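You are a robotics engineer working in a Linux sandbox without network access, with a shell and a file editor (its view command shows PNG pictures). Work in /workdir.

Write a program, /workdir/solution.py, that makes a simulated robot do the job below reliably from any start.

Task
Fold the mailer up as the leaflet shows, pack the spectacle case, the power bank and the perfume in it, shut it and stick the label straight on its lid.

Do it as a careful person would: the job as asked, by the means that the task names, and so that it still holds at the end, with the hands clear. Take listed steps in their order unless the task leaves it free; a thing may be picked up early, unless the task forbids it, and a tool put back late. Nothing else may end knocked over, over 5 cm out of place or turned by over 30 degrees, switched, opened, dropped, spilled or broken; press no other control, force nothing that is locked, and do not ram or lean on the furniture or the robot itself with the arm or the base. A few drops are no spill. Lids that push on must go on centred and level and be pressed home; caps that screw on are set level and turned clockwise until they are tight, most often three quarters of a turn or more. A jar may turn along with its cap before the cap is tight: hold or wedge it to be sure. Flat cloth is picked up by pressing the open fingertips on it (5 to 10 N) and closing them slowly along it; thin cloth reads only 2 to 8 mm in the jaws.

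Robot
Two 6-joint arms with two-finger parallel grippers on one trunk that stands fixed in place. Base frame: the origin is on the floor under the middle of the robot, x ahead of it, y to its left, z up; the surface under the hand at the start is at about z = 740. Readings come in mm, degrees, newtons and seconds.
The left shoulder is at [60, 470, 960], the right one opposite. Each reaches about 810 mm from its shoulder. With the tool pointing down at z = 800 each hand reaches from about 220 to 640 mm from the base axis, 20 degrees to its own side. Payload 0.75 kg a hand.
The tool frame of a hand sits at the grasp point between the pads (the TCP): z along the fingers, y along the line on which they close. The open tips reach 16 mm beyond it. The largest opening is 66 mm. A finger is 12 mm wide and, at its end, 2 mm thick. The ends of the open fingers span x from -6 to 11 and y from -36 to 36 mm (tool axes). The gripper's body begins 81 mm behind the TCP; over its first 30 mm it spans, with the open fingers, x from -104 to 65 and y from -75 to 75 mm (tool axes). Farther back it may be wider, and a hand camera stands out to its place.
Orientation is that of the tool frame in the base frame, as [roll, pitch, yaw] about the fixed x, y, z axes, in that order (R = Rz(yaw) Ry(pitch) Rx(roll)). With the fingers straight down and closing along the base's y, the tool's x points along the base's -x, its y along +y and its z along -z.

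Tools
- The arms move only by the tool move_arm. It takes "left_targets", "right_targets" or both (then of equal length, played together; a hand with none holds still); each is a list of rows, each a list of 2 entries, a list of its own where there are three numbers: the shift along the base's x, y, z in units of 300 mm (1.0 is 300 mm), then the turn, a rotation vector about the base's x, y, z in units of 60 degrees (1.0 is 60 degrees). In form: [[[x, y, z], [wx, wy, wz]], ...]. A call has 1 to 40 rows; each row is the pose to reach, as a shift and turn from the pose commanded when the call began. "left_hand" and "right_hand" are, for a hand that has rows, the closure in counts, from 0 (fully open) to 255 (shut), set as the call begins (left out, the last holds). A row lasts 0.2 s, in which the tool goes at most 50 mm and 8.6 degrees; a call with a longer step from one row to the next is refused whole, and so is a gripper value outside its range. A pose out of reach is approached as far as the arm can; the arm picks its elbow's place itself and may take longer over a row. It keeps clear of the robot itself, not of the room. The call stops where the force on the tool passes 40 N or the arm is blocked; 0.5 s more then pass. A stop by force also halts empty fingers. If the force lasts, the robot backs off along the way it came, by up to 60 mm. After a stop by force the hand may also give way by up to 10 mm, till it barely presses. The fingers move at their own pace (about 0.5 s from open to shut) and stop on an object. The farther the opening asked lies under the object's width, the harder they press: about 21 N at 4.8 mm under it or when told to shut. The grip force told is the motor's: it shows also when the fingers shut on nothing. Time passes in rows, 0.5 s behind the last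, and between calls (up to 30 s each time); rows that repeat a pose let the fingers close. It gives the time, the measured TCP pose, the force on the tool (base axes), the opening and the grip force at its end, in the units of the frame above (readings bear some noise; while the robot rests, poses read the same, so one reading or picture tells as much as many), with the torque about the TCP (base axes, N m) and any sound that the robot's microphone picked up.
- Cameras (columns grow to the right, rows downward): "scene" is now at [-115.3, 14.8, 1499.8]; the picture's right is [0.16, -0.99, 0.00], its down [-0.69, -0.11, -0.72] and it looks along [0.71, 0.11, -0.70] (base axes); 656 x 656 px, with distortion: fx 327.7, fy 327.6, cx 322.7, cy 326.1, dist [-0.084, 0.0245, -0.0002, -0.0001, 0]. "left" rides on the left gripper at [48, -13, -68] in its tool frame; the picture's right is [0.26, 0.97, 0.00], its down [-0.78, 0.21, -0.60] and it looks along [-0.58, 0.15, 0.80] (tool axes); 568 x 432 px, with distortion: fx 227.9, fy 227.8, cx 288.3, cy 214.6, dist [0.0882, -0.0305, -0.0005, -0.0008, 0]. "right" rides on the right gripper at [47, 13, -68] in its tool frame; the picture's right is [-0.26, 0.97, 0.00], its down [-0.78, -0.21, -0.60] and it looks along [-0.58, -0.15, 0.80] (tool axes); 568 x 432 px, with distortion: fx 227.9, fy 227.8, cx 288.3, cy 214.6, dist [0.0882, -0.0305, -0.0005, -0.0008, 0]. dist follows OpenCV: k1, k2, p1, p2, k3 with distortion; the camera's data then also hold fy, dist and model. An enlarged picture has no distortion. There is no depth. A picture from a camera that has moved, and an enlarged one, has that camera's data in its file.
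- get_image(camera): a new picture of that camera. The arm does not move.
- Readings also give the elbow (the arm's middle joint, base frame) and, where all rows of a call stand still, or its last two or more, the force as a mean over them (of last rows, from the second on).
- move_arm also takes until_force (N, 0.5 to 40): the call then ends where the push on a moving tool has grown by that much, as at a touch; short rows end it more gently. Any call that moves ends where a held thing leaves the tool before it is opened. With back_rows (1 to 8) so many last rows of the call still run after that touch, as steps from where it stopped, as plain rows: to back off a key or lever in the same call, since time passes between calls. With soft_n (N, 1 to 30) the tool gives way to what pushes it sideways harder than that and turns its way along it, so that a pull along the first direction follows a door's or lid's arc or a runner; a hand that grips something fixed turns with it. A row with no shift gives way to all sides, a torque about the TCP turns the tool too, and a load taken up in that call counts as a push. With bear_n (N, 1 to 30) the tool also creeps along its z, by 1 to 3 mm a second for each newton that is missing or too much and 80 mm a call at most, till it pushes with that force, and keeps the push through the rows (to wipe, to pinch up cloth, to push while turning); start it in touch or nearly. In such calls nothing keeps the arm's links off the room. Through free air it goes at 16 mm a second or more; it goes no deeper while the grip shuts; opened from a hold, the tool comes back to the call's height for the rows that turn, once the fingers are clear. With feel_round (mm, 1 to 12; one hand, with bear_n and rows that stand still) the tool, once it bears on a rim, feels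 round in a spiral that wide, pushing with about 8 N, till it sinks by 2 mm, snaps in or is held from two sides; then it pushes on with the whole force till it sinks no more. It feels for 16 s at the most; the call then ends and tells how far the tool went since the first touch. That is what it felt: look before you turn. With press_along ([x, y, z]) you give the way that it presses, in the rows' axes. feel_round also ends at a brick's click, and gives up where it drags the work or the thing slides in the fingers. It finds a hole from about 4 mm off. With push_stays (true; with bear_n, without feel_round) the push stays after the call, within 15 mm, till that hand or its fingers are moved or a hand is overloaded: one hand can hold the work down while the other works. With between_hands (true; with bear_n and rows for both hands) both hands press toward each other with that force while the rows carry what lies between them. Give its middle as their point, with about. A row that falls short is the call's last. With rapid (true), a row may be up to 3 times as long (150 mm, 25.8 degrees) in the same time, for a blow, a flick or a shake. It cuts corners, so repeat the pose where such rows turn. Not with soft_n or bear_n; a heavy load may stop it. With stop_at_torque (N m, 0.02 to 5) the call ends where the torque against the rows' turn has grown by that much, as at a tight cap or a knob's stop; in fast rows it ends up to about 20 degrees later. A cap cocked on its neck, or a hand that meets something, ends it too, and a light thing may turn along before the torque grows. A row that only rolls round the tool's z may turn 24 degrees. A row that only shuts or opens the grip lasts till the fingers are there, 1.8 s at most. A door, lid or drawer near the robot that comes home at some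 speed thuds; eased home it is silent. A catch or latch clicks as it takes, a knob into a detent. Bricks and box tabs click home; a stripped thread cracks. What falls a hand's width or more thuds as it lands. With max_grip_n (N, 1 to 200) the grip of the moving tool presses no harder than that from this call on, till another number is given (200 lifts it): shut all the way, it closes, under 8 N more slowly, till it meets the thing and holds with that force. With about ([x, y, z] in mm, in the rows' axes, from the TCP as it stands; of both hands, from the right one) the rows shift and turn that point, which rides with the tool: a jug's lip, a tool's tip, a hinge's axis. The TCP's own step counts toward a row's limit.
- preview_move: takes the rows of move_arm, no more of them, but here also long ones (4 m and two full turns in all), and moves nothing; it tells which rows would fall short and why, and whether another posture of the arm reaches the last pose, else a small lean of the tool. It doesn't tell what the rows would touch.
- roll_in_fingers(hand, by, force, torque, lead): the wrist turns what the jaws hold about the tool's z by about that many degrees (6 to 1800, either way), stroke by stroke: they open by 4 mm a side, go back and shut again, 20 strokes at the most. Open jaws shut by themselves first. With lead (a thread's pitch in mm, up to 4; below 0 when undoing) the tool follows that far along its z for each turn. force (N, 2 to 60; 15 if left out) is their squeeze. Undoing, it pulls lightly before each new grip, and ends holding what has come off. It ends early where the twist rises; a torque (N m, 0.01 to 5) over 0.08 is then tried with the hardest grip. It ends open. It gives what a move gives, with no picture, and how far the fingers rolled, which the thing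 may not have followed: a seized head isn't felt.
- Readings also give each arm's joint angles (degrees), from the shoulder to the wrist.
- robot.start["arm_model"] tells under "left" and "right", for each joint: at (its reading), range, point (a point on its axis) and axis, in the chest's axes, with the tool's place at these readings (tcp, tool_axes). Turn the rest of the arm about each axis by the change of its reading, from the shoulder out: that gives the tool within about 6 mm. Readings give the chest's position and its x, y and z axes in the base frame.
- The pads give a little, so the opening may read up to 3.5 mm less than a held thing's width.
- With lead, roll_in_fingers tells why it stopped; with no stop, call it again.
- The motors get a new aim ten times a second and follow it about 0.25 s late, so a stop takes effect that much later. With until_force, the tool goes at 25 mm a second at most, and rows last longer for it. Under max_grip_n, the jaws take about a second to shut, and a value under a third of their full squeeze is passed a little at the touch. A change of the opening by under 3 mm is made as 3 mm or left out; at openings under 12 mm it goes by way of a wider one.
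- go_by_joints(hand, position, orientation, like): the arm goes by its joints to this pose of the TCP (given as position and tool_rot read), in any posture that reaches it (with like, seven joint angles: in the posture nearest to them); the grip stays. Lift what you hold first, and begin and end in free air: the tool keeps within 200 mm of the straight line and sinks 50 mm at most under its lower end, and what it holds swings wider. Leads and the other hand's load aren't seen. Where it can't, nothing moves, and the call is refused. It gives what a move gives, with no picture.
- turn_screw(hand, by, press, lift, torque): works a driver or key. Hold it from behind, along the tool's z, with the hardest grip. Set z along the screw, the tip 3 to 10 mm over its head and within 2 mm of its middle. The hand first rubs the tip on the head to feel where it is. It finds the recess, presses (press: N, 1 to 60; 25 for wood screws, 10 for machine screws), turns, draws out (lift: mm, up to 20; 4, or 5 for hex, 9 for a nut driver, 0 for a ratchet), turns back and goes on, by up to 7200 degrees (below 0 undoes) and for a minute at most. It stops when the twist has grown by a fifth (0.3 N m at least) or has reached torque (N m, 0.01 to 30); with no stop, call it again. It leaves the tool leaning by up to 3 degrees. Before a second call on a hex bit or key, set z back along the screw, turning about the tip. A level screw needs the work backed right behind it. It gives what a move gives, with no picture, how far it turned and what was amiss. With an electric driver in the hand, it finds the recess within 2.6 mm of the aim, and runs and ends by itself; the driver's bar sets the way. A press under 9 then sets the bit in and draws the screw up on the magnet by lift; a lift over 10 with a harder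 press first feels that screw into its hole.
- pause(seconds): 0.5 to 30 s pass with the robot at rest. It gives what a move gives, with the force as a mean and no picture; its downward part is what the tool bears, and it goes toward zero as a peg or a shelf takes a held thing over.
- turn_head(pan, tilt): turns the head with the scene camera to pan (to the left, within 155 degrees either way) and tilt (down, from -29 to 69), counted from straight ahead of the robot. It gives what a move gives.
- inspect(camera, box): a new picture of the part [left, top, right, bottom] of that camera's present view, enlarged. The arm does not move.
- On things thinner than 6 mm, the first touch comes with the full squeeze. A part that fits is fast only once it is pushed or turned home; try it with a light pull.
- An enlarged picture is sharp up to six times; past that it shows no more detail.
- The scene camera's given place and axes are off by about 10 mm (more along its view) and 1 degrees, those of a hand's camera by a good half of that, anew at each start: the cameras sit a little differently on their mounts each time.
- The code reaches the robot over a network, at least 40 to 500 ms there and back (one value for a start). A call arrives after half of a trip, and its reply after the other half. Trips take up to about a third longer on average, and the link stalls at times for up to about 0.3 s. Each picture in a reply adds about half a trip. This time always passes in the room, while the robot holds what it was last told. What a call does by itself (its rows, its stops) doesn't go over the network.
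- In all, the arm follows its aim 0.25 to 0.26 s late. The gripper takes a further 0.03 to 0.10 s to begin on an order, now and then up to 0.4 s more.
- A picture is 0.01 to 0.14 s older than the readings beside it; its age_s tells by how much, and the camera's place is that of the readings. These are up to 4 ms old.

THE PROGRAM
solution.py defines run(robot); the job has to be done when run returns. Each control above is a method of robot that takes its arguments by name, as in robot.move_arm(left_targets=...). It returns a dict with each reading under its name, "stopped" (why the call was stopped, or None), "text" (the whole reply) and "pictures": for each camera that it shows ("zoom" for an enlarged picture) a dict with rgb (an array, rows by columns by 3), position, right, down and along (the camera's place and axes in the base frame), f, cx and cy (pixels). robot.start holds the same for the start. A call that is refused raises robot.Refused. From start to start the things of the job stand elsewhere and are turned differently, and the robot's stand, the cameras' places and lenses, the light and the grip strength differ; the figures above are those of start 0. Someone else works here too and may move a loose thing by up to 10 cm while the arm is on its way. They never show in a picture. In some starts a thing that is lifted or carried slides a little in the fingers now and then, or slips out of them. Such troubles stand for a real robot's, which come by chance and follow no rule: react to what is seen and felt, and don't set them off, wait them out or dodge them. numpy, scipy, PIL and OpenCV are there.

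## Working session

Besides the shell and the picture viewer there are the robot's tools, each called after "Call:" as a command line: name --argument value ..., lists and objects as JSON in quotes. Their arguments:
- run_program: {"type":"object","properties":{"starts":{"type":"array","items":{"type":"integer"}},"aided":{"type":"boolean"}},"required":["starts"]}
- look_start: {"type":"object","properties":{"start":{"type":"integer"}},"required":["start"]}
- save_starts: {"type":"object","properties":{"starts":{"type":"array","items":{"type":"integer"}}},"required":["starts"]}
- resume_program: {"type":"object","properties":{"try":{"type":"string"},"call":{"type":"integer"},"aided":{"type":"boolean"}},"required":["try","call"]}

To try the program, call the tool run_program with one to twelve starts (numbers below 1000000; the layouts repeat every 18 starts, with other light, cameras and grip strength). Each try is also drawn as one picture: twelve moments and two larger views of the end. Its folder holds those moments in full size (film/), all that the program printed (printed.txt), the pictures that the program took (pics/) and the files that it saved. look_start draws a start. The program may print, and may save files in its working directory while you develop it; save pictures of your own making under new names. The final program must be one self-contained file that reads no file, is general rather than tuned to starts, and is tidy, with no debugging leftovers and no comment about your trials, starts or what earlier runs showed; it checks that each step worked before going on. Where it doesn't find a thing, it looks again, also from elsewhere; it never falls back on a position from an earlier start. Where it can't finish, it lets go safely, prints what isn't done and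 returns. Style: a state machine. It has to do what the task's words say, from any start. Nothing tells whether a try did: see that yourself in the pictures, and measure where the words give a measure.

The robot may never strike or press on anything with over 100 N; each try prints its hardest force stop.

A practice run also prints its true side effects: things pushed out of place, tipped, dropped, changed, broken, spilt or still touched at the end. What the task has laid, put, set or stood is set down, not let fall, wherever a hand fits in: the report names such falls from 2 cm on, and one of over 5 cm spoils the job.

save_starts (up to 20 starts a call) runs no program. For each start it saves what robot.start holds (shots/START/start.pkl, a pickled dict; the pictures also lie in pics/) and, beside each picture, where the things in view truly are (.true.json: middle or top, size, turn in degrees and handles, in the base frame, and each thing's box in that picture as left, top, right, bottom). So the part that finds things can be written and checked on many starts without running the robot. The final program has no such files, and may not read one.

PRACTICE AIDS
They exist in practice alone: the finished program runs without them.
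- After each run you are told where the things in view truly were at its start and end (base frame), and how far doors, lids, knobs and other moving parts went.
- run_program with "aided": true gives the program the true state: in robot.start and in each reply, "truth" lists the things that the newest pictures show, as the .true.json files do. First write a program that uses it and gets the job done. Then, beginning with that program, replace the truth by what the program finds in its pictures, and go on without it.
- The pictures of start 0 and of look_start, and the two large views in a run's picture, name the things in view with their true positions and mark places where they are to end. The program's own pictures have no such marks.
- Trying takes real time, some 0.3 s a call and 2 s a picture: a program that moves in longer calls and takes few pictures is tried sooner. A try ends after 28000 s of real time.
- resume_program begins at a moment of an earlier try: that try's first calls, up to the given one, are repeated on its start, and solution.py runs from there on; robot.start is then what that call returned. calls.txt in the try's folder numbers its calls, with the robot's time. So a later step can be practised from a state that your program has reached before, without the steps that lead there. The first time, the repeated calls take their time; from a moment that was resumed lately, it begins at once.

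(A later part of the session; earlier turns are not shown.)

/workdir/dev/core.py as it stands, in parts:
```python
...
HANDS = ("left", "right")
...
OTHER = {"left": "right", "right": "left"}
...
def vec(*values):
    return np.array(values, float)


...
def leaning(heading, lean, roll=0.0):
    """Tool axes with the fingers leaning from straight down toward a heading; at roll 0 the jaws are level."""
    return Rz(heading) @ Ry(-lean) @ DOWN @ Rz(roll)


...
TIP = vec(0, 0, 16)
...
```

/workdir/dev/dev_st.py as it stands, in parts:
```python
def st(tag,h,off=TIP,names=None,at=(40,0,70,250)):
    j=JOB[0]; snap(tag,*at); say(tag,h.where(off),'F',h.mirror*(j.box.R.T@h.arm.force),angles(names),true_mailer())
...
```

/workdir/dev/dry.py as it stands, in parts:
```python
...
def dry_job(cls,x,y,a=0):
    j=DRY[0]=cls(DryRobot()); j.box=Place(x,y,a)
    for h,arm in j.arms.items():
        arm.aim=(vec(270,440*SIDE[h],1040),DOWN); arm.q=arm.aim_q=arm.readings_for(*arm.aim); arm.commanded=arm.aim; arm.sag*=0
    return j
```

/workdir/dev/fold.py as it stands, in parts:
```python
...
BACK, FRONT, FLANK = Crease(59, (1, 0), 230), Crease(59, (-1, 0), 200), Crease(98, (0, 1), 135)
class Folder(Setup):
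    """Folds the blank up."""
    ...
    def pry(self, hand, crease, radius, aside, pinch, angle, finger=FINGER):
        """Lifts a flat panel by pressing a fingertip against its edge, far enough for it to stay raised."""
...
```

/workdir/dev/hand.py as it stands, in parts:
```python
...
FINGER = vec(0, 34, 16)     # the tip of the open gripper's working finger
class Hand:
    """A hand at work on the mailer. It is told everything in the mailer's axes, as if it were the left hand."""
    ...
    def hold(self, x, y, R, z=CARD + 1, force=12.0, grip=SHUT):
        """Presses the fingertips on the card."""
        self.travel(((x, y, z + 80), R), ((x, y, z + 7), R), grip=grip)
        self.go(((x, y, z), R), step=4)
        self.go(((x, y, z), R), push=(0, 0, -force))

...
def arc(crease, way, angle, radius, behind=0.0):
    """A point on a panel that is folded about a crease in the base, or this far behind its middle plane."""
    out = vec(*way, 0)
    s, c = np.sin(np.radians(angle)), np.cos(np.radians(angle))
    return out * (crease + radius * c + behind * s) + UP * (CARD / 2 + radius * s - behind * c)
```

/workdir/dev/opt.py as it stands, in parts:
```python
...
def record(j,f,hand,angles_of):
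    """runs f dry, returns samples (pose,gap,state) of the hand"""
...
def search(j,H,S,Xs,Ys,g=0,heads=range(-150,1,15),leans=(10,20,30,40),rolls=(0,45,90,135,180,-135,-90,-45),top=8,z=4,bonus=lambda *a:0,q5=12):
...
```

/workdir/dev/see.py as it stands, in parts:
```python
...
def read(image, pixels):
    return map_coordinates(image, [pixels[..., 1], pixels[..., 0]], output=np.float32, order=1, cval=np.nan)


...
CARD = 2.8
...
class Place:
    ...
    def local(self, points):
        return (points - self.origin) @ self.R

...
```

```bash
cd /workdir/dev; cat hand.py fold.py dbg.py dev_st.py dry.py opt.py d1.py d2.py mk.sh o.sh v.py
```

```text
# ---------------------------------------------------------------- a hand at the mailer

FINGER = vec(0, 34, 16)     # the tip of the open gripper's working finger


class Hand:
    """A hand at work on the mailer. It is told everything in the mailer's axes, as if it were the left hand."""

    def __init__(self, job, name):
        self.job, self.name, self.rig, self.arm = job, name, job.rig, job.rig.arms[name]
        self.mirror = MIRROR[name]

    def pose(self, point, R, offset=TIP):
        m, box = self.mirror, self.job.box
        return pose_at(box.at(m * point), box.R @ (m[:, None] * R * m), m * offset)

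    def where(self, offset=TIP):
        return self.mirror * self.job.box.local(self.arm.point(self.mirror * offset))

    def go(self, *stops, offset=TIP, push=(0, 0, 0), braced=0.0, grip=None, **options):
        """Leads a point of the tool through stops, each a place and the tool's axes. With braced, the other hand
        pushes back with that share of the level push."""
        paths = {self.name: [self.pose(*stop, offset) for stop in stops]}
        pushes = {self.name: self.job.box.way(self.mirror * np.atleast_2d(push))}
        if braced:
            other = self.rig.arms[OTHER[self.name]]
            paths[other.hand] = [other.aim]
            pushes[other.hand] = pushes[self.name] * vec(-braced, -braced, 0) + UP * other.push[2]
        self.rig.move(paths, pivot=self.mirror * offset, push=pushes, grip=None if grip is None else {self.name: grip},
                      **options)

    def travel(self, *stops, offset=TIP, **options):
        """Goes by the joints to the first stop and straight on through the others."""
        poses = [self.pose(*stop, offset) for stop in stops]
        self.rig.go(self.name, *self.rig.by_joints(self.name, poses[0]), *poses[1:], **options)

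    def settle(self, offset=TIP):
        self.rig.settle(self.name, self.mirror * offset)

    def rise(self, height, **options):
        self.arm.trim = np.zeros(3)
        self.rig.shift(self.name, UP * max(0.0, TABLE + height - self.arm.aim[0][2]), **options)

    def hold(self, x, y, R, z=CARD + 1, force=12.0, grip=SHUT):
        """Presses the fingertips on the card."""
        self.travel(((x, y, z + 80), R), ((x, y, z + 7), R), grip=grip)
        self.go(((x, y, z), R), step=4)
        self.go(((x, y, z), R), push=(0, 0, -force))

    def let_go(self, height=90.0):
        self.rig.shift(self.name, UP * 6, step=6)
        self.rise(height)


def arc(crease, way, angle, radius, behind=0.0):
    """A point on a panel that is folded about a crease in the base, or this far behind its middle plane."""
    out = vec(*way, 0)
    s, c = np.sin(np.radians(angle)), np.cos(np.radians(angle))
    return out * (crease + radius * c + behind * s) + UP * (CARD / 2 + radius * s - behind * c)


# ---------------------------------------------------------------- folding

class Crease:
    """A crease in the base, by its distance from the middle, the way outward and the moment (N mm) that it takes."""

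    def __init__(self, distance, out, moment):
        self.distance, self.out, self.moment = distance, vec(*out, 0), moment
        self.axis = np.cross(self.out, UP)

    def turn(self, angle):
        return rot(self.axis * angle)

    def point(self, angle, radius, aside, behind=0.0):
        """A point of the folded panel, or this far behind its middle plane."""
        return self.out * self.distance + UP * CARD / 2 + vec(*aside, 0) + self.turn(angle) @ (self.out * radius - UP * behind)

    def force(self, angle, radius, inward=0.0):
        """The force that folds the panel on, together with one toward the crease."""
        return self.turn(angle) @ (UP * self.moment / radius - self.out * inward)

    def fork(self, lean, finger=FINGER):
        """Tool axes for an open gripper whose working finger is the outer one; its tip leans toward the crease."""
        return self.turn(-lean) @ axes(-UP, self.out * np.sign(finger[1]))


BACK, FRONT, FLANK = Crease(59, (1, 0), 230), Crease(59, (-1, 0), 200), Crease(98, (0, 1), 135)


class Folder(Setup):
    """Folds the blank up."""

    def __init__(self, robot):
        super().__init__(robot)
        self.left, self.right = self.hands = [Hand(self, name) for name in HANDS]

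    def drag(self, goal):
        """Slides the mailer to a place with a hand on each side flap."""
        rig, start = self.rig, self.box
        R, spot = leaning(-60, 12), vec(-10, 150, CARD + 2)

        def both(point, force=0.0, **options):
            rig.move({hand.name: [hand.pose(point, R)] for hand in self.hands},
                     push=dict.fromkeys(HANDS, -force * UP), **options)

        rig.move({hand.name: rig.by_joints(hand.name, hand.pose(spot + vec(0, 30, 90), R)) for hand in self.hands},
                 grip=dict.fromkeys(HANDS, SHUT))
        both(spot + UP * 6)
        both(spot, 6, step=4)
        by = vec(*(goal.origin - start.origin)[:2], goal.angle - start.angle)
        paths = {name: [] for name in HANDS}
        for share in np.linspace(0.25, 1, 4):
            self.box = start.changed(by * share)
            for hand in self.hands:
                paths[hand.name].append(hand.pose(spot, R))
        rig.move(paths, step=10, push={name: -7 * UP + 4 * unit(paths[name][-1][0] - self.arms[name].aim[0])
                                       for name in HANDS})
        both(spot, 4)
        both(spot + UP * 6, step=6)
        both(spot + vec(0, 50, 100))

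    def pry(self, hand, crease, radius, aside, pinch, angle, finger=FINGER):
        """Lifts a flat panel by pressing a fingertip against its edge, far enough for it to stay raised."""
        def stop(t, out=1.5, up=0.0):
            return crease.point(t, radius + out, aside) + UP * (level - CARD / 2 + up), crease.fork(17 - 0.3 * t, finger)

        level = 1.5
        hand.travel(stop(0, 5, 80), stop(0, 5, 8), offset=finger, grip=OPEN)
        hand.settle(finger)
        hand.go(stop(0, 5), offset=finger, push=-2 * UP, step=3)
        level = hand.where(finger)[2]
        hand.go(stop(0), offset=finger, push=-pinch * crease.out - 3 * UP, step=3, braced=0.7)
        rising = np.linspace(0, angle, 7)
        hand.go(*map(stop, rising), offset=finger, step=5, braced=0.7,
                push=[crease.force(t, radius, pinch * min(1, 1.35 - t / 45)) * [1, 1, min(1, 0.3 + t / 8)] for t in rising])
        self.mark('pried', hand, finger)
        hand.go(stop(angle, 4), stop(angle, 14, 20), offset=finger, step=12, braced=0.7)

    def sweep(self, hand, crease, radius, aside, start, angle, tool, finger=FINGER):
        """Folds a raised panel on to an angle with a fingertip behind it, and lets it spring back."""
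        def stop(t, out=0.0, up=0.0):
            return crease.point(t, radius + out, aside, 3) + UP * up, tool(t)

        hand.travel(stop(start, 30, 90), stop(start, 30), offset=finger, grip=OPEN)
        hand.go(stop(start), offset=finger, step=15)
        angles = np.linspace(start, angle, int((angle - start) / 10) + 2)[1:]
        hand.go(*map(stop, angles), offset=finger, step=radius / 7, push=[crease.force(t, radius) for t in angles], rest=1)
        self.mark('swept', hand, finger)
        rest = set_after(angle) - 12
        hand.go(*map(stop, np.linspace(angle, rest, 8)[1:]), stop(rest, 30), stop(rest, 30, 50), offset=finger, step=radius / 4)

    def wing_fork(self, t):
        return Rz(10) @ Ry(np.interp(t, (15, 70), (20, 0))) @ leaning(-90, 18)

    def start_back_wall(self):
        self.right.hold(-30, -85, leaning(-60, 35, -90), force=17)
        self.pry(self.left, BACK, 60.3, (0, 109), 13, 58)
        self.left.rise(150)
        self.mark('pried back', self.left, bw=22)
        self.sweep(self.left, BACK, 150, (0, 110), 12, 97, self.wing_fork)
        self.right.let_go()
        self.mark('back', self.left, bw=48)

    def start_front_wall(self):
        self.right.hold(30, -10, leaning(-90, 35, -90), force=20)
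        self.pry(self.left, FRONT, 62.5, (0, 35), 12, 62)
        self.left.rise(150)
        self.right.let_go()
        self.mark('front', self.left, fw=25)

    def finish_walls(self):
        self.right.hold(0, 158, leaning(-90, 35), force=18, grip=OPEN)
        self.sweep(self.left, BACK, 150, (0, 110), 38, 169, self.wing_fork)
        self.mark('back', self.left, bw=90)
        self.left.go(((60, 200, 230), DOWN))
        self.sweep(self.left, FRONT, 48, (0, -55), 15, 170, lambda t: FRONT.fork(np.interp(t, (20, 90, 150), (20, 15, 30))))
        self.mark('front', self.left, fw=90)


def set_after(angle):
    """The angle to which a crease springs back after it was folded this far."""
    return float(np.interp(angle, (8, 20, 56, 104, 166), (0, 6, 24, 54, 90)))


# ---- development only
import pickle, base64, zlib, time
np.set_printoptions(precision=1,suppress=True,linewidth=200)
_out=open('out.txt','w'); LOG=[]; TRUTH={}; CALLS=[0]; NOW=[0]; JOB=[None]; RESUME=None
def say(*a): print(*[round(float(x),1) if isinstance(x,(float,np.floating)) else x for x in a],file=_out,flush=True)
def note(r):
    NOW[0]=r.get('t',NOW[0])
    for x in (r.get('truth') or []): TRUTH[x['name']]=dict(x,t=NOW[0])
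class Spy:
    def __init__(s,robot): s._r=robot; s.start=robot.start; s.Refused=robot.Refused
    def __getattr__(s,name):
        f=getattr(s._r,name)
        def g(**k):
            CALLS[0]+=1
            r=f(**k); note(r)
            if r.get('stopped') and 'as much as was asked' not in r['stopped']: say('   STOP',CALLS[0],r['stopped'][:160])
            if name=='move_arm':
                for line in r['text'].split('\n'):
                    if any(w in line for w in ('sound','click','short','thud','left the tool','itself')): say('   TEXT',CALLS[0],line[:200])
            return r
        return g
_look=Rig.look
def _logged(rig,camera,at=None,half=None,name=None):
    v=_look(rig,camera,at,half); j=JOB[0]
    LOG.append(dict(name=name or getattr(j,'state',''),cam=camera,call=CALLS[0],pic=dict(rgb=v.rgb,f=v.focal[0],fy=v.focal[1],cx=v.centre[0],cy=v.centre[1],dist=v.dist,position=v.pose[0],right=v.pose[1][:,0],down=v.pose[1][:,1],along=v.pose[1][:,2]),
       told=v.told,mount=getattr(v,'mount',None),truth=dict(TRUTH),now=NOW[0],q={h:a.q for h,a in rig.arms.items()},pose={h:a.pose() for h,a in rig.arms.items()},gap={h:a.gap for h,a in rig.arms.items()},errors={h:a.errors.copy() for h,a in rig.arms.items()},
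       box=None if j is None or j.box is None else (*j.box.origin[:2],j.box.angle)))
    return v
Rig.look=_logged
def snap(name,X=0,Y=0,Z=40,half=190):
    j=JOB[0]; return j.rig.look('scene',j.box.at(X,Y,Z),half,name=str(name))
def save(): pickle.dump(LOG,open('log.pkl','wb'))
def angles(only=None):
    ab=lambda n:''.join(w[0] for w in n.split()[1:])+('' if n!='mailer lid' else 'id')
    return ' '.join(f"{ab(n)}={t['now']:.0f}{'' if t['t']==NOW[0] else '?'}" for n,t in sorted(TRUTH.items()) if 'now' in t and (ab(n) in only.split() if only else abs(t['now'])>0.6))
def true_mailer():
    m=TRUTH['mailer']; return vec(m['centre'][0],m['centre'][1],m['yaw']+90)
def plain(x):
    if isinstance(x,View): return ('View',dict(x.__dict__,rgb=np.zeros(x.rgb.shape,np.uint8),light=None,brown=None))
    if type(x).__module__==Place.__module__ and hasattr(x,'__dict__'): return (type(x).__name__,{k:plain(v) for k,v in x.__dict__.items() if k not in('robot','reply')})
    if isinstance(x,dict): return {k:plain(v) for k,v in x.items()}
    if isinstance(x,list): return [plain(v) for v in x]
    return x
def unplain(x):
    if isinstance(x,tuple) and len(x)==2 and isinstance(x[0],str) and isinstance(x[1],dict):
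        o=object.__new__(globals()[x[0]]); o.__dict__.update({k:unplain(v) for k,v in x[1].items()}); return o
    if isinstance(x,dict): return {k:unplain(v) for k,v in x.items()}
    if isinstance(x,list): return [unplain(v) for v in x]
    return x
def checkpoint(name):
    j=JOB[0]; j.rig.take(j.robot.pause(seconds=0.5))
    d=plain({k:v for k,v in j.__dict__.items() if k not in('robot','arms')})
    open(f'ck_{name}.txt','w').write(f"{CALLS[0]} "+base64.b64encode(zlib.compress(pickle.dumps((d,TRUTH)))).decode()); say('## checkpoint',name,CALLS[0],NOW[0])
def restore(j):
    if not RESUME: return False
    n,b=RESUME.split(); CALLS[0]=int(n); d,T=pickle.loads(zlib.decompress(base64.b64decode(b))); TRUTH.update(T); d=unplain(d)
    rig=d.pop('rig')
    for h in HANDS: j.arms[h].__dict__.update(rig.arms[h].__dict__)
    j.rig.__dict__.update({k:v for k,v in rig.__dict__.items() if k!='arms'}); j.__dict__.update(d)
    return True
def guarded(f):
    def run(robot):
        note(robot.start); t=time.time()
        try: f(Spy(robot))
        except Exception:
            import traceback; say(traceback.format_exc()); print('EXC',traceback.format_exc()[-300:])
        save(); say('real',round(time.time()-t),'robot',NOW[0],'calls',CALLS[0])
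    return run
def st(tag,h,off=TIP,names=None,at=(40,0,70,250)):
    j=JOB[0]; snap(tag,*at); say(tag,h.where(off),'F',h.mirror*(j.box.R.T@h.arm.force),angles(names),true_mailer())
def cam(tag,h,off=TIP,box=(190,90,470,300),names=None):
    j=JOB[0]; r=j.robot.inspect(camera=h.name,box=list(box)); LOG.append(dict(name=str(tag),pic=r['pictures']['zoom']))
    say(tag,h.where(off),'F',h.mirror*(j.box.R.T@h.arm.force),angles(names),true_mailer())
def true_place():
    T=TRUTH; m=T['mailer']; c=np.array(m['centre'][:2]); a=m['yaw']+90; d=[]
    for n,(X,Y) in {'mailer left outer wall':(0,98),'mailer right outer wall':(0,-98),'mailer front wall':(-59,0),'mailer back wall':(59,0)}.items():
        if n in T and T[n]['t']==m['t']: p=np.array(T[n]['pivot'][:2])-c; d.append(wrap(np.degrees(np.arctan2(p[1],p[0])-np.arctan2(Y,X))-a))
    return vec(*c,a+np.clip(np.mean(d),-.5,.5) if d else a)
def truth_box(j):
    snap('truth',20,0,40,260); t=true_place()
    if not hasattr(j,'bias'): j.bias=vec(*j.box.origin[:2],j.box.angle)-t
    j.box=Place(*(t+j.bias)); say('box',t+j.bias)
# dry-run checker: exec after the solution's code
import sys
np.set_printoptions(precision=0,suppress=True,linewidth=200)
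def say(*a): print(*a)
def hand_boxes(g):
    B=[]
    for s in (1,-1):
        for z0 in (16,10,2,-8,-20,-34,-50):
            z1={16:10,10:2,2:-8,-8:-20,-20:-34,-34:-50,-50:-70}[z0]; d=min(66,16-(z0+z1)/2)
            y=sorted([s*(g/2+d*0.12),s*(g/2+2+d*0.39)]); B.append(('finger' if z0<10 else 'tip',(-5-d*0.39,y[0],z1),(5+d*0.39,y[1],z0)))
    return B+[('rail',(-35,-78,-105),(35,78,-70)),('block',(-104,-25,-135),(-35,25,-85)),('cam',(35,-25,-85),(65,25,-60)),('wrist',(-38,-38,-215),(38,38,-105))]
def cloud(pose,g,skip=('tip',)):
    P=[]
    for n,lo,hi in hand_boxes(g):
        if n in skip: continue
        k=2 if n=='finger' else 4
        P.append(np.stack(np.meshgrid(*[np.linspace(a,b,k) for a,b in zip(lo,hi)]),-1).reshape(-1,3))
    return pose[0]+np.vstack(P)@pose[1].T
def dist(P,pose,g,skip=()):
    L=(P-pose[0])@pose[1]; best=(1e9,'')
    for n,lo,hi in hand_boxes(g):
        if n in skip: continue
        d=np.maximum(np.array(lo)-L,L-np.array(hi)); d=np.linalg.norm(np.maximum(d,0),axis=1)+np.minimum(d.max(1),0)
        if d.min()<best[0]: best=(d.min(),n)
    return best
def panel_points(name):
    poly=np.array(PANELS[name][3],np.float32); lo,hi=poly.min(0),poly.max(0)
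    G=np.stack(np.meshgrid(*[np.linspace(a,b,int((b-a)/6)+2) for a,b in zip(lo,hi)]),-1).reshape(-1,2)
    G=np.array([p for p in G if cv2.pointPolygonTest(poly,(float(p[0]),float(p[1])),True)>=-0.1]+list(poly))
    return np.c_[G,np.full(len(G),1.4)]
PP={n:panel_points(n) for n in PANELS}
STATE={'left':{},'right':{}}; DRY=[None]; FRAMES=[]
def state(side=None,**k):
    for h in ([side] if side else HANDS): STATE[h].update({n.replace('_',' '):v for n,v in k.items()})
class DryRobot:
    start=None
    def move_arm(s,**k): s.rows+=len(k.get('left_targets') or k.get('right_targets')); s.calls+=1; return dict(stopped=None,text='')
    def pause(s,**k): return dict(stopped=None,text='')
    rows=0; calls=0
def dry_take(rig,reply):
    return reply
Rig.take=dry_take
_move=Rig.move; _rows=Rig.rows_for
def dry_rows(rig,paths,*a):
    rows=_rows(rig,paths,*a); rig.last_rows=rows; return rows
Rig.rows_for=dry_rows
def dry_move(rig,paths,**k):
    _move(rig,paths,**k); j=DRY[0]; rows=rig.last_rows
    for h in HANDS: rig.arms[h].q=rig.arms[h].aim_q; rig.arms[h].gap=rig.arms[h].opening; rig.arms[h].force=np.zeros(3)
    f=sys._getframe(1)
    while f.f_code.co_name in('go','shift','grip','both','travel','rise','settle'): f=f.f_back
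    for h in paths:
        g=rig.arms[h].opening; Q=np.array([r[h].q for r in rows]); o=OTHER[h]; out={}
        def rec(n,v,w=''):
            if v<out.get(n,(1e9,))[0]: out[n]=(v,w)
        for r in rows[::2]+rows[-1:]:
            P=cloud(r[h].aim,g); Bd=cloud(r[h].aim,g,('tip','finger'))
            rec('table',Bd[:,2].min()-740); rec('platform',np.maximum(P[:,0]-185,P[:,2]-836).min())
            rec('other',dist(P,r[o].aim if o in r else rig.arms[o].aim,rig.arms[o].opening)[0])
            rec('far',640-P[:,0].max())
            rec('items',np.maximum(250-P[:,1],P[:,2]-768).min())
            for side in HANDS:
                for n in PANELS:
                    if n in('base','top'): continue
                    W=j.box.at(folded(n,STATE[side],PP[n])*MIRROR[side])
                    if W[:,2].max()<746 or np.linalg.norm(W-r[h].aim[0],axis=1).min()>200: continue
                    d,w=dist(W,r[h].aim,g,('tip',)); rec(side[0]+'.'+n,d+(6 if w=='finger' else 0),w)
        warn=' '.join(f"{n}{'/'+w if w else ''}={v-(6 if w=='finger' else 0):.0f}" for n,(v,w) in out.items() if v<(25 if n=='other' else 8))
        room=min((Q-JOINT_RANGE[:,0]).min(),(JOINT_RANGE[:,1]-Q).min())
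        if room<12: warn+=f' ROOM={room:.0f}'
        if np.abs(Q[:,4]).min()<13: warn+=f' Q5={np.abs(Q[:,4]).min():.0f}'
        if Q[-1,4]<0: warn+=' FLIPPED'
        if Q[:,2].min()<28: warn+=f' STRETCH={Q[:,2].min():.0f}'
        if warn or VERBOSE: print(f"{f.f_code.co_name}:{f.f_lineno} {h[0]} n={len(rows)}",j.box.local(rig.arms[h].point()),Q[-1],warn)
Rig.move=dry_move
VERBOSE=False
def dry_job(cls,x,y,a=0):
    j=DRY[0]=cls(DryRobot()); j.box=Place(x,y,a)
    for h,arm in j.arms.items():
        arm.aim=(vec(270,440*SIDE[h],1040),DOWN); arm.q=arm.aim_q=arm.readings_for(*arm.aim); arm.commanded=arm.aim; arm.sag*=0
    return j
# holder search: exec after dry.py
def record(j,f,hand,angles_of):
    """runs f dry, returns samples (pose,gap,state) of the hand"""
    S=[]; old=Rig.move
    def mv(rig,paths,**k):
        _move(rig,paths,**k)
        for h in HANDS: rig.arms[h].q=rig.arms[h].aim_q; rig.arms[h].gap=rig.arms[h].opening
        if hand in paths:
            for r in rig.last_rows[::2]+rig.last_rows[-1:]: S.append((r[hand].aim,rig.arms[hand].opening))
    Rig.move=mv
    try: f()
    finally: Rig.move=old
    return [(p,g,angles_of(p)) for p,g in S if p[0][2]<TABLE+260]
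def card_cloud(j,states,skip=()):
    P=[]
    for stt in states:
        for side in HANDS:
            for n in PANELS:
                if n in ('base','top') or (side,n) in skip: continue
                W=j.box.at(folded(n,stt[side],PP[n])*MIRROR[side]); P.append(W[W[:,2]>748])
    P=np.vstack(P); return P[np.unique(np.round(P/8).astype(int),axis=0,return_index=True)[1]]
def search(j,H,S,Xs,Ys,g=0,heads=range(-150,1,15),leans=(10,20,30,40),rolls=(0,45,90,135,180,-135,-90,-45),top=8,z=4,bonus=lambda *a:0,q5=12):
    hand=np.vstack([cloud(p,gg,()) for p,gg,_ in S]); hand=hand[np.unique(np.round(hand/10).astype(int),axis=0,return_index=True)[1]]
    seen={}; [seen.setdefault(str(s),s) for _,_,s in S]; card=card_cloud(j,list(seen.values())); out=[]
    for X in Xs:
     for Y in Ys:
      for hd in heads:
       for ln in leans:
        for ro in rolls:
            pose=H.pose((X,Y,z),leaning(hd,ln,ro)); q=H.arm.readings_for(*pose)
            if q is None or min((q-JOINT_RANGE[:,0]).min(),(JOINT_RANGE[:,1]-q).min())<12 or q[4]<q5 or q[2]<28: continue
            P=cloud(pose,g); c=dict(table=cloud(pose,g,('tip','finger'))[:,2].min()-740+5,plat=np.maximum(P[:,0]-185,P[:,2]-836).min()+5)
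            if min(c.values())<0: continue
            c['hand']=dist(hand,pose,g)[0]-5
            if c['hand']<-5: continue
            c['card']=dist(card,pose,g)[0]+3 if len(card) else 99
            out.append((min(min(c.values()),25)+bonus(X,Y,hd,ln,ro),X,Y,hd,ln,ro,{k:int(v) for k,v in c.items()},q.round()))
    out.sort(key=lambda o:-o[0])
    for o in out[:top]: print(round(o[0]),*o[1:])
import sys
exec(''.join(open(f).read() for f in ('core.py','see.py','model.py','hand.py','job0.py','fold.py','dry.py')))
def mark(s,tag,h,off=None,**k): print('--',tag); state(**{dict(bw='back',fw='front')[n]:v for n,v in k.items()})
Folder.mark=mark
VERBOSE=True
j=dry_job(Folder,330,40,-10)
j.drag(Place(310,10,15)); j.start_back_wall(); j.drag(Place(390,10,0)); j.start_front_wall(); j.finish_walls()
exec(''.join(open(f).read() for f in ('core.py','see.py','model.py','hand.py','job0.py','fold.py','dry.py','opt.py')))
Folder.mark=lambda *a,**k:None
def both(**k): return {h:dict(k) for h in HANDS}
for a,lift in ((15,'right'),(0,'left')):
  for fing in (FINGER,FINGER*[1,-1,1]):
    print('PRY BACK',a,lift,fing)
    j=dry_job(Folder,310,10,a); W,H=Hand(j,lift),Hand(j,OTHER[lift])
    def ang(p):
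        t=W.mirror*j.box.local(p[0]+p[1]@(fing*W.mirror)); return both(back=10*round(np.degrees(np.arccos(np.clip((t[0]-59)/62,0,1)))/10))
    S=record(j,lambda:j.pry(W,BACK,60.3,(0,109),13,40,fing),lift,ang); S=[s for s in S if s[0][0][2]<830]
    print(W.arm.aim_q)
    search(j,H,S,(-40,-30,-20),(-70,-85,-95),top=4,bonus=lambda X,Y,*a:0.2*X-0.3*Y-20)
print('PRY FRONT')
for Yl,fing in ((30,FINGER*[1,-1,1]),(-30,FINGER*[1,-1,1]),(-30,FINGER),(-70,FINGER)):
    print(Yl,fing)
    j=dry_job(Folder,390,10,0); W,H=j.left,j.right
    def ang(p):
        t=W.mirror*j.box.local(p[0]+p[1]@(fing*W.mirror)); return both(back=46,front=10*round(np.degrees(np.arccos(np.clip((-t[0]-59)/64,0,1)))/10))
    S=record(j,lambda:j.pry(W,FRONT,62.5,(0,Yl),13,40,fing),'left',ang); S=[s for s in S if s[0][0][2]<830]
    print(W.arm.aim_q)
    search(j,H,S,(10,20,30,40),(-Yl+20,-Yl+10,-Yl),top=3,bonus=lambda X,Y,*a:-0.3*(Y+Yl))
#!/bin/bash
# mk.sh files... ; CK="RUN name" embeds a checkpoint
cd /workdir/dev; cat "$@" > ../solution.py
if [ -n "$CK" ]; then set -- $CK; f=$(ls -d /workdir/runs/$1_${3:-*}/ck_$2.txt | head -1); echo "RESUME='$(cat $f)'" >> ../solution.py; echo "resume $(basename $(dirname $f)) call $(cut -d' ' -f1 $f)"; fi
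python3 -m py_compile ../solution.py
#!/bin/bash
# show out.txt of newest run(s)
n=$(ls /workdir/runs | tail -1 | cut -c1-3); for d in /workdir/runs/${1:-$n}_*; do echo "# $d"; cat $d/out.txt; done
import sys,pickle,glob,numpy as np,cv2
from PIL import Image
sys.path.insert(0,'/workdir/dev')
def load(run):
    d=glob.glob(f'/workdir/runs/{int(run):03d}_*')[0]
    return pickle.load(open(d+'/log.pkl','rb'))
def sheet(ims,cols,w,out,names=None):
    T=[]
    for i,im in enumerate(ims):
        im=cv2.resize(np.ascontiguousarray(im),(w,int(im.shape[0]*w/im.shape[1])),interpolation=cv2.INTER_AREA)
        if names: cv2.putText(im,str(names[i]),(3,14),cv2.FONT_HERSHEY_SIMPLEX,0.5,(255,255,0),1,cv2.LINE_AA)
        T.append(im)
    rows=[]
    for i in range(0,len(T),cols):
        r=T[i:i+cols]; h=max(t.shape[0] for t in r)
        r=[np.pad(t,((0,h-t.shape[0]),(0,0),(0,0))) for t in r]+[np.zeros((h,w,3),np.uint8)]*(cols-len(r))
        rows.append(np.hstack(r))
    Image.fromarray(np.vstack(rows)).save(out)
if __name__=='__main__':
    L=load(sys.argv[1]); cols=int(sys.argv[2]); w=int(sys.argv[3])
    idx=eval(sys.argv[4]) if len(sys.argv)>4 else range(len(L))
    sheet([L[i]['pic']['rgb'] for i in idx],cols,w,'/workdir/pics/v.png',[f"{i} {L[i]['name']}" for i in idx])
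    print(len(L))
```

View /workdir/start0/pics/000_scene.png

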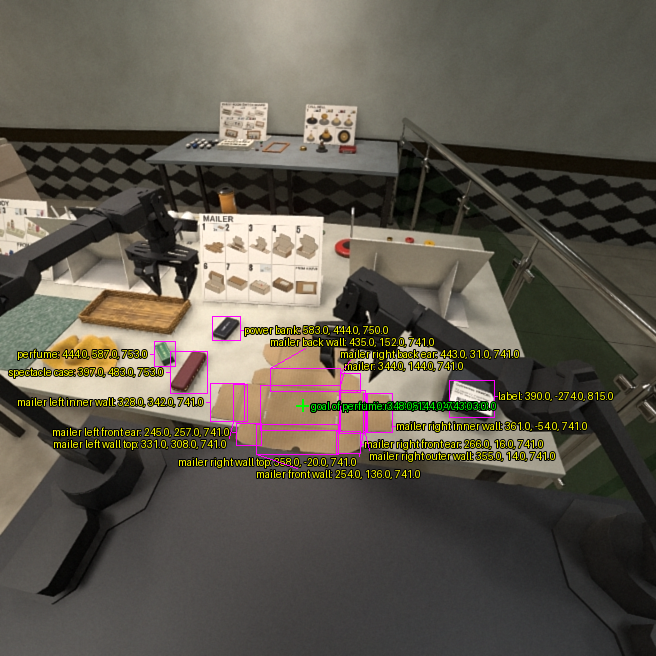

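```bash
cd /workdir/dev; cat e14.py e15.py; cat > d2.py <<'E'
exec(''.join(open(f).read() for f in ('core.py','see.py','model.py','hand.py','job0.py','fold.py','dry.py','opt.py')))
Folder.mark=lambda *a,**k:None
def both(**k): return {h:dict(k) for h in HANDS}
for a,lift in ((15,'right'),(0,'left')):
  for fing in (FINGER,FINGER*[1,-1,1]):
   try:
    print('PRY BACK',a,lift,fing)
    j=dry_job(Folder,310,10,a); W,H=Hand(j,lift),Hand(j,OTHER[lift])
    def ang(p):
        t=W.mirror*j.box.local(p[0]+p[1]@(fing*W.mirror)); return both(back=10*round(np.degrees(np.arccos(np.clip((t[0]-59)/62,0,1)))/10))
    S=record(j,lambda:j.pry(W,BACK,60.3,(0,109),13,40,fing),lift,ang); S=[s for s in S if s[0][0][2]<830]
    print(W.arm.aim_q)
    search(j,H,S,(-40,-30,-20),(-70,-85,-95),top=4,bonus=lambda X,Y,*a:0.2*X-0.3*Y-20)
   except Trouble as e: print(e)
print('PRY FRONT')
for Yl,fing in ((30,FINGER*[1,-1,1]),(-30,FINGER*[1,-1,1]),(-30,FINGER),(-70,FINGER)):
   try:
    print(Yl,fing)
    j=dry_job(Folder,390,10,0); W,H=j.left,j.right
    def ang(p):
        t=W.mirror*j.box.local(p[0]+p[1]@(fing*W.mirror)); return both(back=46,front=10*round(np.degrees(np.arccos(np.clip((-t[0]-59)/64,0,1)))/10))
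    S=record(j,lambda:j.pry(W,FRONT,62.5,(0,Yl),13,40,fing),'left',ang); S=[s for s in S if s[0][0][2]<830]
    print(W.arm.aim_q)
    search(j,H,S,(10,20,30,40),(-Yl+20,-Yl+10,-Yl),top=3,bonus=lambda X,Y,*a:-0.3*(Y+Yl))
   except Trouble as e: print(e)
E
time python3 d2.py
```

```text
def drag(j,goal,force=7.0,mu=0.25):
    rig=j.rig; hands=[Hand(j,n) for n in HANDS]; start=j.box
    R=leaning(-60,12,0); spot=vec(10,130,CARD+1)
    over={h.name:[*rig.by_joints(h.name,h.pose(spot+UP*70,R))] for h in hands}
    rig.move(over,grip={n:SHUT for n in HANDS})
    rig.move({h.name:[h.pose(spot+UP*6,R)] for h in hands})
    rig.move({h.name:[h.pose(spot,R)] for h in hands},step=4)
    rig.move({h.name:[h.pose(spot,R)] for h in hands},push={n:-force*UP for n in HANDS})
    for h in hands: say(' down',h.where(),h.arm.force)
    by=vec(*(goal.origin-start.origin)[:2],goal.angle-start.angle)
    paths={n:[] for n in HANDS}
    for t in np.linspace(0,1,5)[1:]:
        j.box=start.changed(by*t)
        for h in hands: paths[h.name].append(h.pose(spot,R))
    push={h.name:-force*UP+mu*force*unit(paths[h.name][-1][0]-h.arm.aim[0]) for h in hands}
    rig.move(paths,step=10,push=push)
    for h in hands: say(' there',h.where(),h.arm.force)
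    rig.move({h.name:[h.pose(spot,R)] for h in hands},push={n:-force*UP for n in HANDS})
    rig.move({h.name:[h.pose(spot+UP*5,R)] for h in hands},step=5)
    rig.move({h.name:[h.pose(spot+vec(0,40,90),R)] for h in hands})
    truth_box(j)
@guarded
def run(robot):
    j=JOB[0]=Setup(robot); rig=j.rig; restore(j); truth_box(j)
    drag(j,Place(310,10,15))
    W,H=[Hand(j,n) for n in HANDS]
    H.hold(10,-10,leaning(-60,35,-90),force=15); st('hold',H)
    R=lambda t,l=12: Ry(-t)@Rz(20)@Ry(l)@leaning(-90,0)
    n=vec(0.937,0.348,0); E=vec(224.1,106,0); R0=R(0)
    W.travel((E+6*n+UP*70,R0),(E+6*n+UP*10,R0),offset=FINGER,grip=OPEN); W.settle(FINGER)
    checkpoint('a')
    W.go((E+6*n+UP*1.5,R0),offset=FINGER,push=(0,0,-2),step=3); z=W.where(FINGER)[2]; cam('land',W,FINGER)
    W.go((E+2*n+UP*z,R0),offset=FINGER,push=-6*n-3*UP,step=3); cam('in',W,FINGER)
    P=lambda t,r=167: arc(59,(1,0),t,r)+vec(0,106.7,z-1.4)
    W.go(*[(P(t),R(t)) for t in np.linspace(0,32,9)[1:]],offset=FINGER,push=Ry(-32)@vec(-4,-1,1),step=12); st(32,W,FINGER); cam('top',W,FINGER)
    W.go((P(32,190),R(20)),offset=FINGER,step=10); st('free',W,FINGER)
    checkpoint('b')
@guarded
def run(robot):
    j=JOB[0]=Setup(robot); rig=j.rig; restore(j)
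    W,H=[Hand(j,n) for n in HANDS]
    W.rise(120); H.let_go(); truth_box(j)
    H.hold(-15,-85,leaning(-50,35,-90),force=15); st('hold',H)
    R=lambda t,l=15: Ry(l-0.5*t)@leaning(-90,0)
    n=vec(1,0,0); E=vec(119.3,109,0); R0=R(0); N=13
    W.travel((E+5*n+UP*70,R0),(E+5*n+UP*10,R0),offset=FINGER,grip=OPEN); W.settle(FINGER)
    W.go((E+5*n+UP*1.5,R0),offset=FINGER,push=(0,0,-2),step=3); z=W.where(FINGER)[2]; cam('land',W,FINGER)
    W.go((E+1*n+UP*z,R0),offset=FINGER,push=-N*n-3*UP,step=3,braced=0.7); cam('in',W,FINGER); say(H.where(),H.arm.force)
    P=lambda t,r=61.5: arc(59,(1,0),t,r)+vec(0,E[1],z-1.4)
    for a,b in ((0,12),(12,28)):
        W.go(*[(P(t),R(t)) for t in np.linspace(a,b,4)[1:]],offset=FINGER,push=Ry(-b)@vec(-N,0,3),step=4,braced=0.7); cam(b,W,FINGER); say(H.where(),H.arm.force)
    st('top',W,FINGER)
    W.go((P(28),R(20)),offset=FINGER,braced=0.7); W.go((P(28)+vec(5,10,0),R(20)),(P(28)+vec(5,70,0),R(20)),offset=FINGER,step=10); st('free',W,FINGER)
    checkpoint('b')
PRY BACK 15 right [ 0. 34. 16.]
the right hand does not reach
PRY BACK 15 right [  0. -34.  16.]
the right hand does not reach
PRY BACK 0 left [ 0. 34. 16.]
[ 45.  37.  80.   4.  67. -47.]
14 -30 -70 -90 40 180 {'table': 19, 'plat': 22, 'hand': 19, 'card': 45} [62. 46. 90. 67. 19. 91.]
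11 -20 -95 -90 40 180 {'table': 19, 'plat': 32, 'hand': 6, 'card': 38} [ 62.  50.  81.  56.  21. 104.]
10 -30 -85 -90 40 180 {'table': 19, 'plat': 22, 'hand': 10, 'card': 45} [63. 48. 86. 62. 20. 98.]
10 -30 -95 -90 40 180 {'table': 19, 'plat': 22, 'hand': 7, 'card': 45} [ 63.  49.  83.  58.  20. 103.]
PRY BACK 0 left [  0. -34.  16.]
[ 45.  37.  80.   4.  67. 133.]
12 -30 -70 -90 40 180 {'table': 19, 'plat': 22, 'hand': 16, 'card': 45} [62. 46. 90. 67. 19. 91.]
10 -40 -95 -90 40 180 {'table': 19, 'plat': 12, 'hand': 9, 'card': 51} [ 64.  49.  84.  59.  19. 102.]
10 -40 -95 -90 40 0 {'table': 25, 'plat': 12, 'hand': 9, 'card': 51} [ 64.  49.  84.  59.  19. -78.]
10 -20 -70 -90 40 180 {'table': 19, 'plat': 32, 'hand': 13, 'card': 38} [61. 47. 88. 65. 20. 93.]
PRY FRONT
30 [  0. -34.  16.]
[ 62.  35.  83.  -5.  60. -25.]
5 10 -30 -105 40 180 {'table': 19, 'plat': 152, 'hand': 7, 'card': 4} [45. 56. 68. 51. 46. 87.]
2 20 -10 -90 40 180 {'table': 19, 'plat': 152, 'hand': 9, 'card': 7} [45. 50. 80. 58. 32. 89.]
0 40 -30 -75 30 -135 {'table': 43, 'plat': 150, 'hand': 0, 'card': 15} [50. 54. 69. 23. 32. 93.]
-30 [  0. -34.  16.]
[ 65.  46.  63.  -5.  69. -23.]
9 40 50 -90 40 -135 {'table': 23, 'plat': 170, 'hand': 14, 'card': 15} [38. 47. 88. 63. 35. 33.]
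6 40 40 -90 40 -135 {'table': 23, 'plat': 170, 'hand': 9, 'card': 15} [39. 48. 86. 62. 34. 35.]
4 10 30 -105 40 180 {'table': 19, 'plat': 152, 'hand': 7, 'card': 3} [40. 50. 82. 56. 45. 75.]
-30 [ 0. 34. 16.]
[ 65.  46.  63.  -5.  69. 157.]
9 40 50 -90 40 -135 {'table': 23, 'plat': 170, 'hand': 14, 'card': 15} [38. 47. 88. 63. 35. 33.]
6 40 40 -90 40 -135 {'table': 23, 'plat': 170, 'hand': 9, 'card': 15} [39. 48. 86. 62. 34. 35.]
4 40 30 -90 40 -135 {'table': 23, 'plat': 170, 'hand': 3, 'card': 10} [40. 49. 84. 61. 34. 37.]
-70 [ 0. 34. 16.]
[ 67.  56.  44.  -5.  78. 158.]
12 40 70 -105 40 -135 {'table': 23, 'plat': 193, 'hand': 16, 'card': 12} [34. 50. 82. 55. 48. 26.]
10 30 90 -105 40 -135 {'table': 23, 'plat': 183, 'hand': 15, 'card': 19} [33. 47. 88. 57. 47. 22.]
9 40 80 -105 40 -135 {'table': 23, 'plat': 193, 'hand': 20, 'card': 12} [33. 49. 84. 55. 48. 25.]
real	0m40.137s
user	0m40.189s
sys	0m0.060s
```

```bash
cd /workdir/dev; python3 - <<'E'
s=open('fold.py').read()
s=s.replace("vec(-10, 150, CARD + 2)","vec(25, 150, CARD + 2)")
s=s.replace("""self.right.hold(-30, -85, leaning(-60, 35, -90), force=17)
        self.pry(self.left, BACK, 60.3, (0, 109), 13, 58)""","""self.right.hold(-30, -80, leaning(-90, 40, 180), force=17)
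        self.pry(self.left, BACK, 60.3, (0, 109), 13, 42)""")
s=s.replace("""self.right.hold(30, -10, leaning(-90, 35, -90), force=20)
        self.pry(self.left, FRONT, 62.5, (0, 35), 12, 62)""","""self.right.hold(35, 45, leaning(-90, 40, -135), force=20)
        self.pry(self.left, FRONT, 62.5, (0, -35), 12, 42, FINGER * [1, -1, 1])""")
open('fold.py','w').write(s)
s=open('hand.py').read()
s=s[:s.index("\n\ndef arc(")]
open('hand.py','w').write(s)
s=open('dbg.py').read()
s=s.replace("if k not in('robot','arms')})","if k not in('robot','arms','left','right','hands')})")
open('dbg.py','w').write(s)
E
cat >> dev_st.py <<'E'
def _mark(j,tag,h,off=TIP,**k): st(tag,h,off)
Folder.mark=_mark
E
sed -i 's/j.drag(Place(310,10,15))/j.drag(Place(310,10,0))/' d1.py; python3 d1.py
```

```text
drag:772 l n=14 [ 25. 180.  95.] [ 35.  16. 112.  10.  42. -42.] 
drag:772 r n=14 [  25. -180.   95.] [ 51.  16. 112.  -0.  40.   2.] 
drag:774 l n=3 [ 25. 150.  11.] [ 39.  29. 111.  12.  30. -42.] 
drag:774 r n=3 [  25. -150.   11.] [ 53.  31. 108.  -1.  29.   5.] 
drag:775 l n=2 [ 25. 150.   5.] [ 39.  30. 111.  13.  29. -42.] 
drag:775 r n=2 [  25. -150.    5.] [ 53.  32. 108.  -2.  28.   5.] 
drag:782 l n=8 [ 25. 150.   5.] [ 47.  28. 116.   6.  25. -19.] 
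drag:782 r n=8 [  25. -150.    5.] [ 49.  30. 112.   5.  27. -15.] 
drag:784 l n=2 [ 25. 150.   5.] [ 47.  28. 116.   6.  25. -19.] 
drag:784 r n=2 [  25. -150.    5.] [ 49.  30. 112.   5.  27. -15.] 
drag:785 l n=2 [ 25. 150.  11.] [ 47.  27. 116.   6.  26. -18.] 
drag:785 r n=2 [  25. -150.   11.] [ 49.  29. 112.   5.  27. -15.] 
drag:786 l n=3 [ 25. 200. 105.] [ 41.   9. 121.   6.  39. -23.] 
drag:786 r n=3 [  25. -200.  105.] [ 44.  11. 118.   5.  40. -20.] 
hold:650 r n=26 [-30.  80.  11.] [62. 46. 87. 62. 20. 98.] 
hold:651 r n=2 [-30.  80.   4.] [62. 47. 87. 64. 19. 96.] 
hold:652 r n=6 [-30.  80.   4.] [62. 47. 87. 64. 19. 96.] 
pry:794 l n=12 [ 92. 109.  19.] [ 41.  51.  67.  11.  76. -53.] 
pry:796 l n=3 [ 92. 109.  11.] [ 41.  51.  67.  11.  75. -53.] 
pry:798 l n=5 [ 88. 109.  11.] [ 41.  51.  68.  12.  74. -53.] 
pry:798 r n=5 [-30.  80.   4.] [62. 47. 87. 64. 19. 96.] 
pry:800 l n=14 [ 71. 109.  45.] [ 46.  38.  84.   4.  61. -46.] other=18
pry:800 r n=14 [-30.  80.   4.] [62. 47. 87. 64. 19. 96.] other=18
-- pried
pry:803 l n=6 [ 80. 109.  74.] [ 45.  37.  81.   3.  66. -46.] other=18
pry:803 r n=6 [-30.  80.   4.] [62. 47. 87. 64. 19. 96.] other=18
start_back_wall:824 l n=2 [ 80. 109. 134.] [ 45.  32.  77.   3.  75. -46.] 
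-- pried back
sweep:810 l n=9 [204. 104.  48.] [ 28.  61.  43.  27.  81. -54.]  ROOM=9
sweep:811 l n=2 [175. 104.  41.] [ 30.  54.  58.  28.  73. -56.] 
sweep:813 l n=19 [ 10. 104. 151.] [ 49.  12. 107.  13.  46. -38.] 
-- swept
sweep:816 l n=10 [171. 104. 166.] [ 32.  39.  60.  22.  78. -50.] 
let_go:655 r n=6 [-30.  80.  10.] [62. 47. 87. 62. 20. 98.] 
let_go:656 r n=2 [-30.  80.  78.] [ 62.  38.  88.  46.  24. 115.] 
-- back
drag:772 l n=24 [ 25. 180.  95.] [ 44.  12. 118.   5.  38. -20.] 
drag:772 r n=24 [  25. -180.   95.] [ 46.  14. 115.   5.  39. -17.] 
drag:774 l n=3 [ 25. 150.  11.] [ 47.  27. 116.   6.  26. -18.] 
drag:774 r n=3 [  25. -150.   11.] [ 49.  29. 112.   5.  27. -15.] 
drag:775 l n=2 [ 25. 150.   5.] [ 47.  28. 116.   6.  25. -19.] 
drag:775 r n=2 [  25. -150.    5.] [ 49.  30. 112.   5.  27. -15.] 
drag:782 l n=8 [ 25. 150.   5.] [ 39.  35. 101.   8.  33. -27.] 
drag:782 r n=8 [  25. -150.    5.] [ 41.  37.  98.   7.  35. -24.] 
drag:784 l n=2 [ 25. 150.   5.] [ 39.  35. 101.   8.  33. -27.] 
drag:784 r n=2 [  25. -150.    5.] [ 41.  37.  98.   7.  35. -24.] 
drag:785 l n=2 [ 25. 150.  11.] [ 39.  34. 101.   8.  34. -27.] 
drag:785 r n=2 [  25. -150.   11.] [ 41.  36.  98.   7.  35. -24.] 
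drag:786 l n=3 [ 25. 200. 105.] [ 34.  19. 106.   8.  45. -31.] 
drag:786 r n=3 [  25. -200.  105.] [ 36.  20. 103.   7.  46. -28.] 
hold:650 r n=23 [ 35. -45.  11.] [39. 46. 89. 62. 34. 34.] 
hold:651 r n=2 [ 35. -45.   4.] [39. 47. 89. 63. 34. 33.] 
hold:652 r n=7 [ 35. -45.   4.] [39. 47. 89. 63. 34. 33.] 
pry:794 l n=10 [-94. -35.  19.] [ 71.  48.  71. -19.  56.  -9.] platform=5
pry:796 l n=3 [-94. -35.  11.] [ 71.  49.  71. -20.  55.  -9.] platform=4
pry:798 l n=5 [-90. -35.  11.] [ 70.  49.  71. -20.  55.  -9.] platform=5 other=24
pry:798 r n=5 [ 35. -45.   4.] [39. 47. 89. 63. 34. 33.] other=24
pry:800 l n=14 [-73. -35.  47.] [ 64.  50.  60.  -4.  68. -24.] platform=8 other=8
pry:800 r n=14 [ 35. -45.   4.] [39. 47. 89. 63. 34. 33.] other=9
-- pried
pry:803 l n=5 [-82. -35.  75.] [ 65.  47.  60.  -4.  71. -24.] other=9
pry:803 r n=5 [ 35. -45.   4.] [39. 47. 89. 63. 34. 33.] other=10
start_front_wall:833 l n=2 [-82. -35. 134.] [ 65.  44.  55.  -4.  79. -24.] 
let_go:655 r n=7 [ 35. -45.  10.] [39. 46. 89. 63. 34. 34.] 
let_go:656 r n=2 [ 35. -45.  78.] [39. 37. 89. 53. 39. 45.] other=21
-- front
hold:650 r n=28 [   0. -158.   11.] [  31.   34.  112.   66.   32. -116.] other=21
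hold:651 r n=2 [   0. -158.    4.] [  31.   35.  112.   68.   32. -118.] 
hold:652 r n=6 [   0. -158.    4.] [  31.   35.  112.   68.   32. -118.] Traceback (most recent call last):
  File "/workdir/dev/d1.py", line 7, in <module>
    j.drag(Place(310,10,0)); j.start_back_wall(); j.drag(Place(390,10,0)); j.start_front_wall(); j.finish_walls()
                                                                                                 ~~~~~~~~~~~~~~^^
  File "<string>", line 839, in finish_walls
  File "<string>", line 810, in sweep
  File "<string>", line 639, in travel
  File "<string>", line 302, in by_joints
Trouble: the left hand does not reach
```

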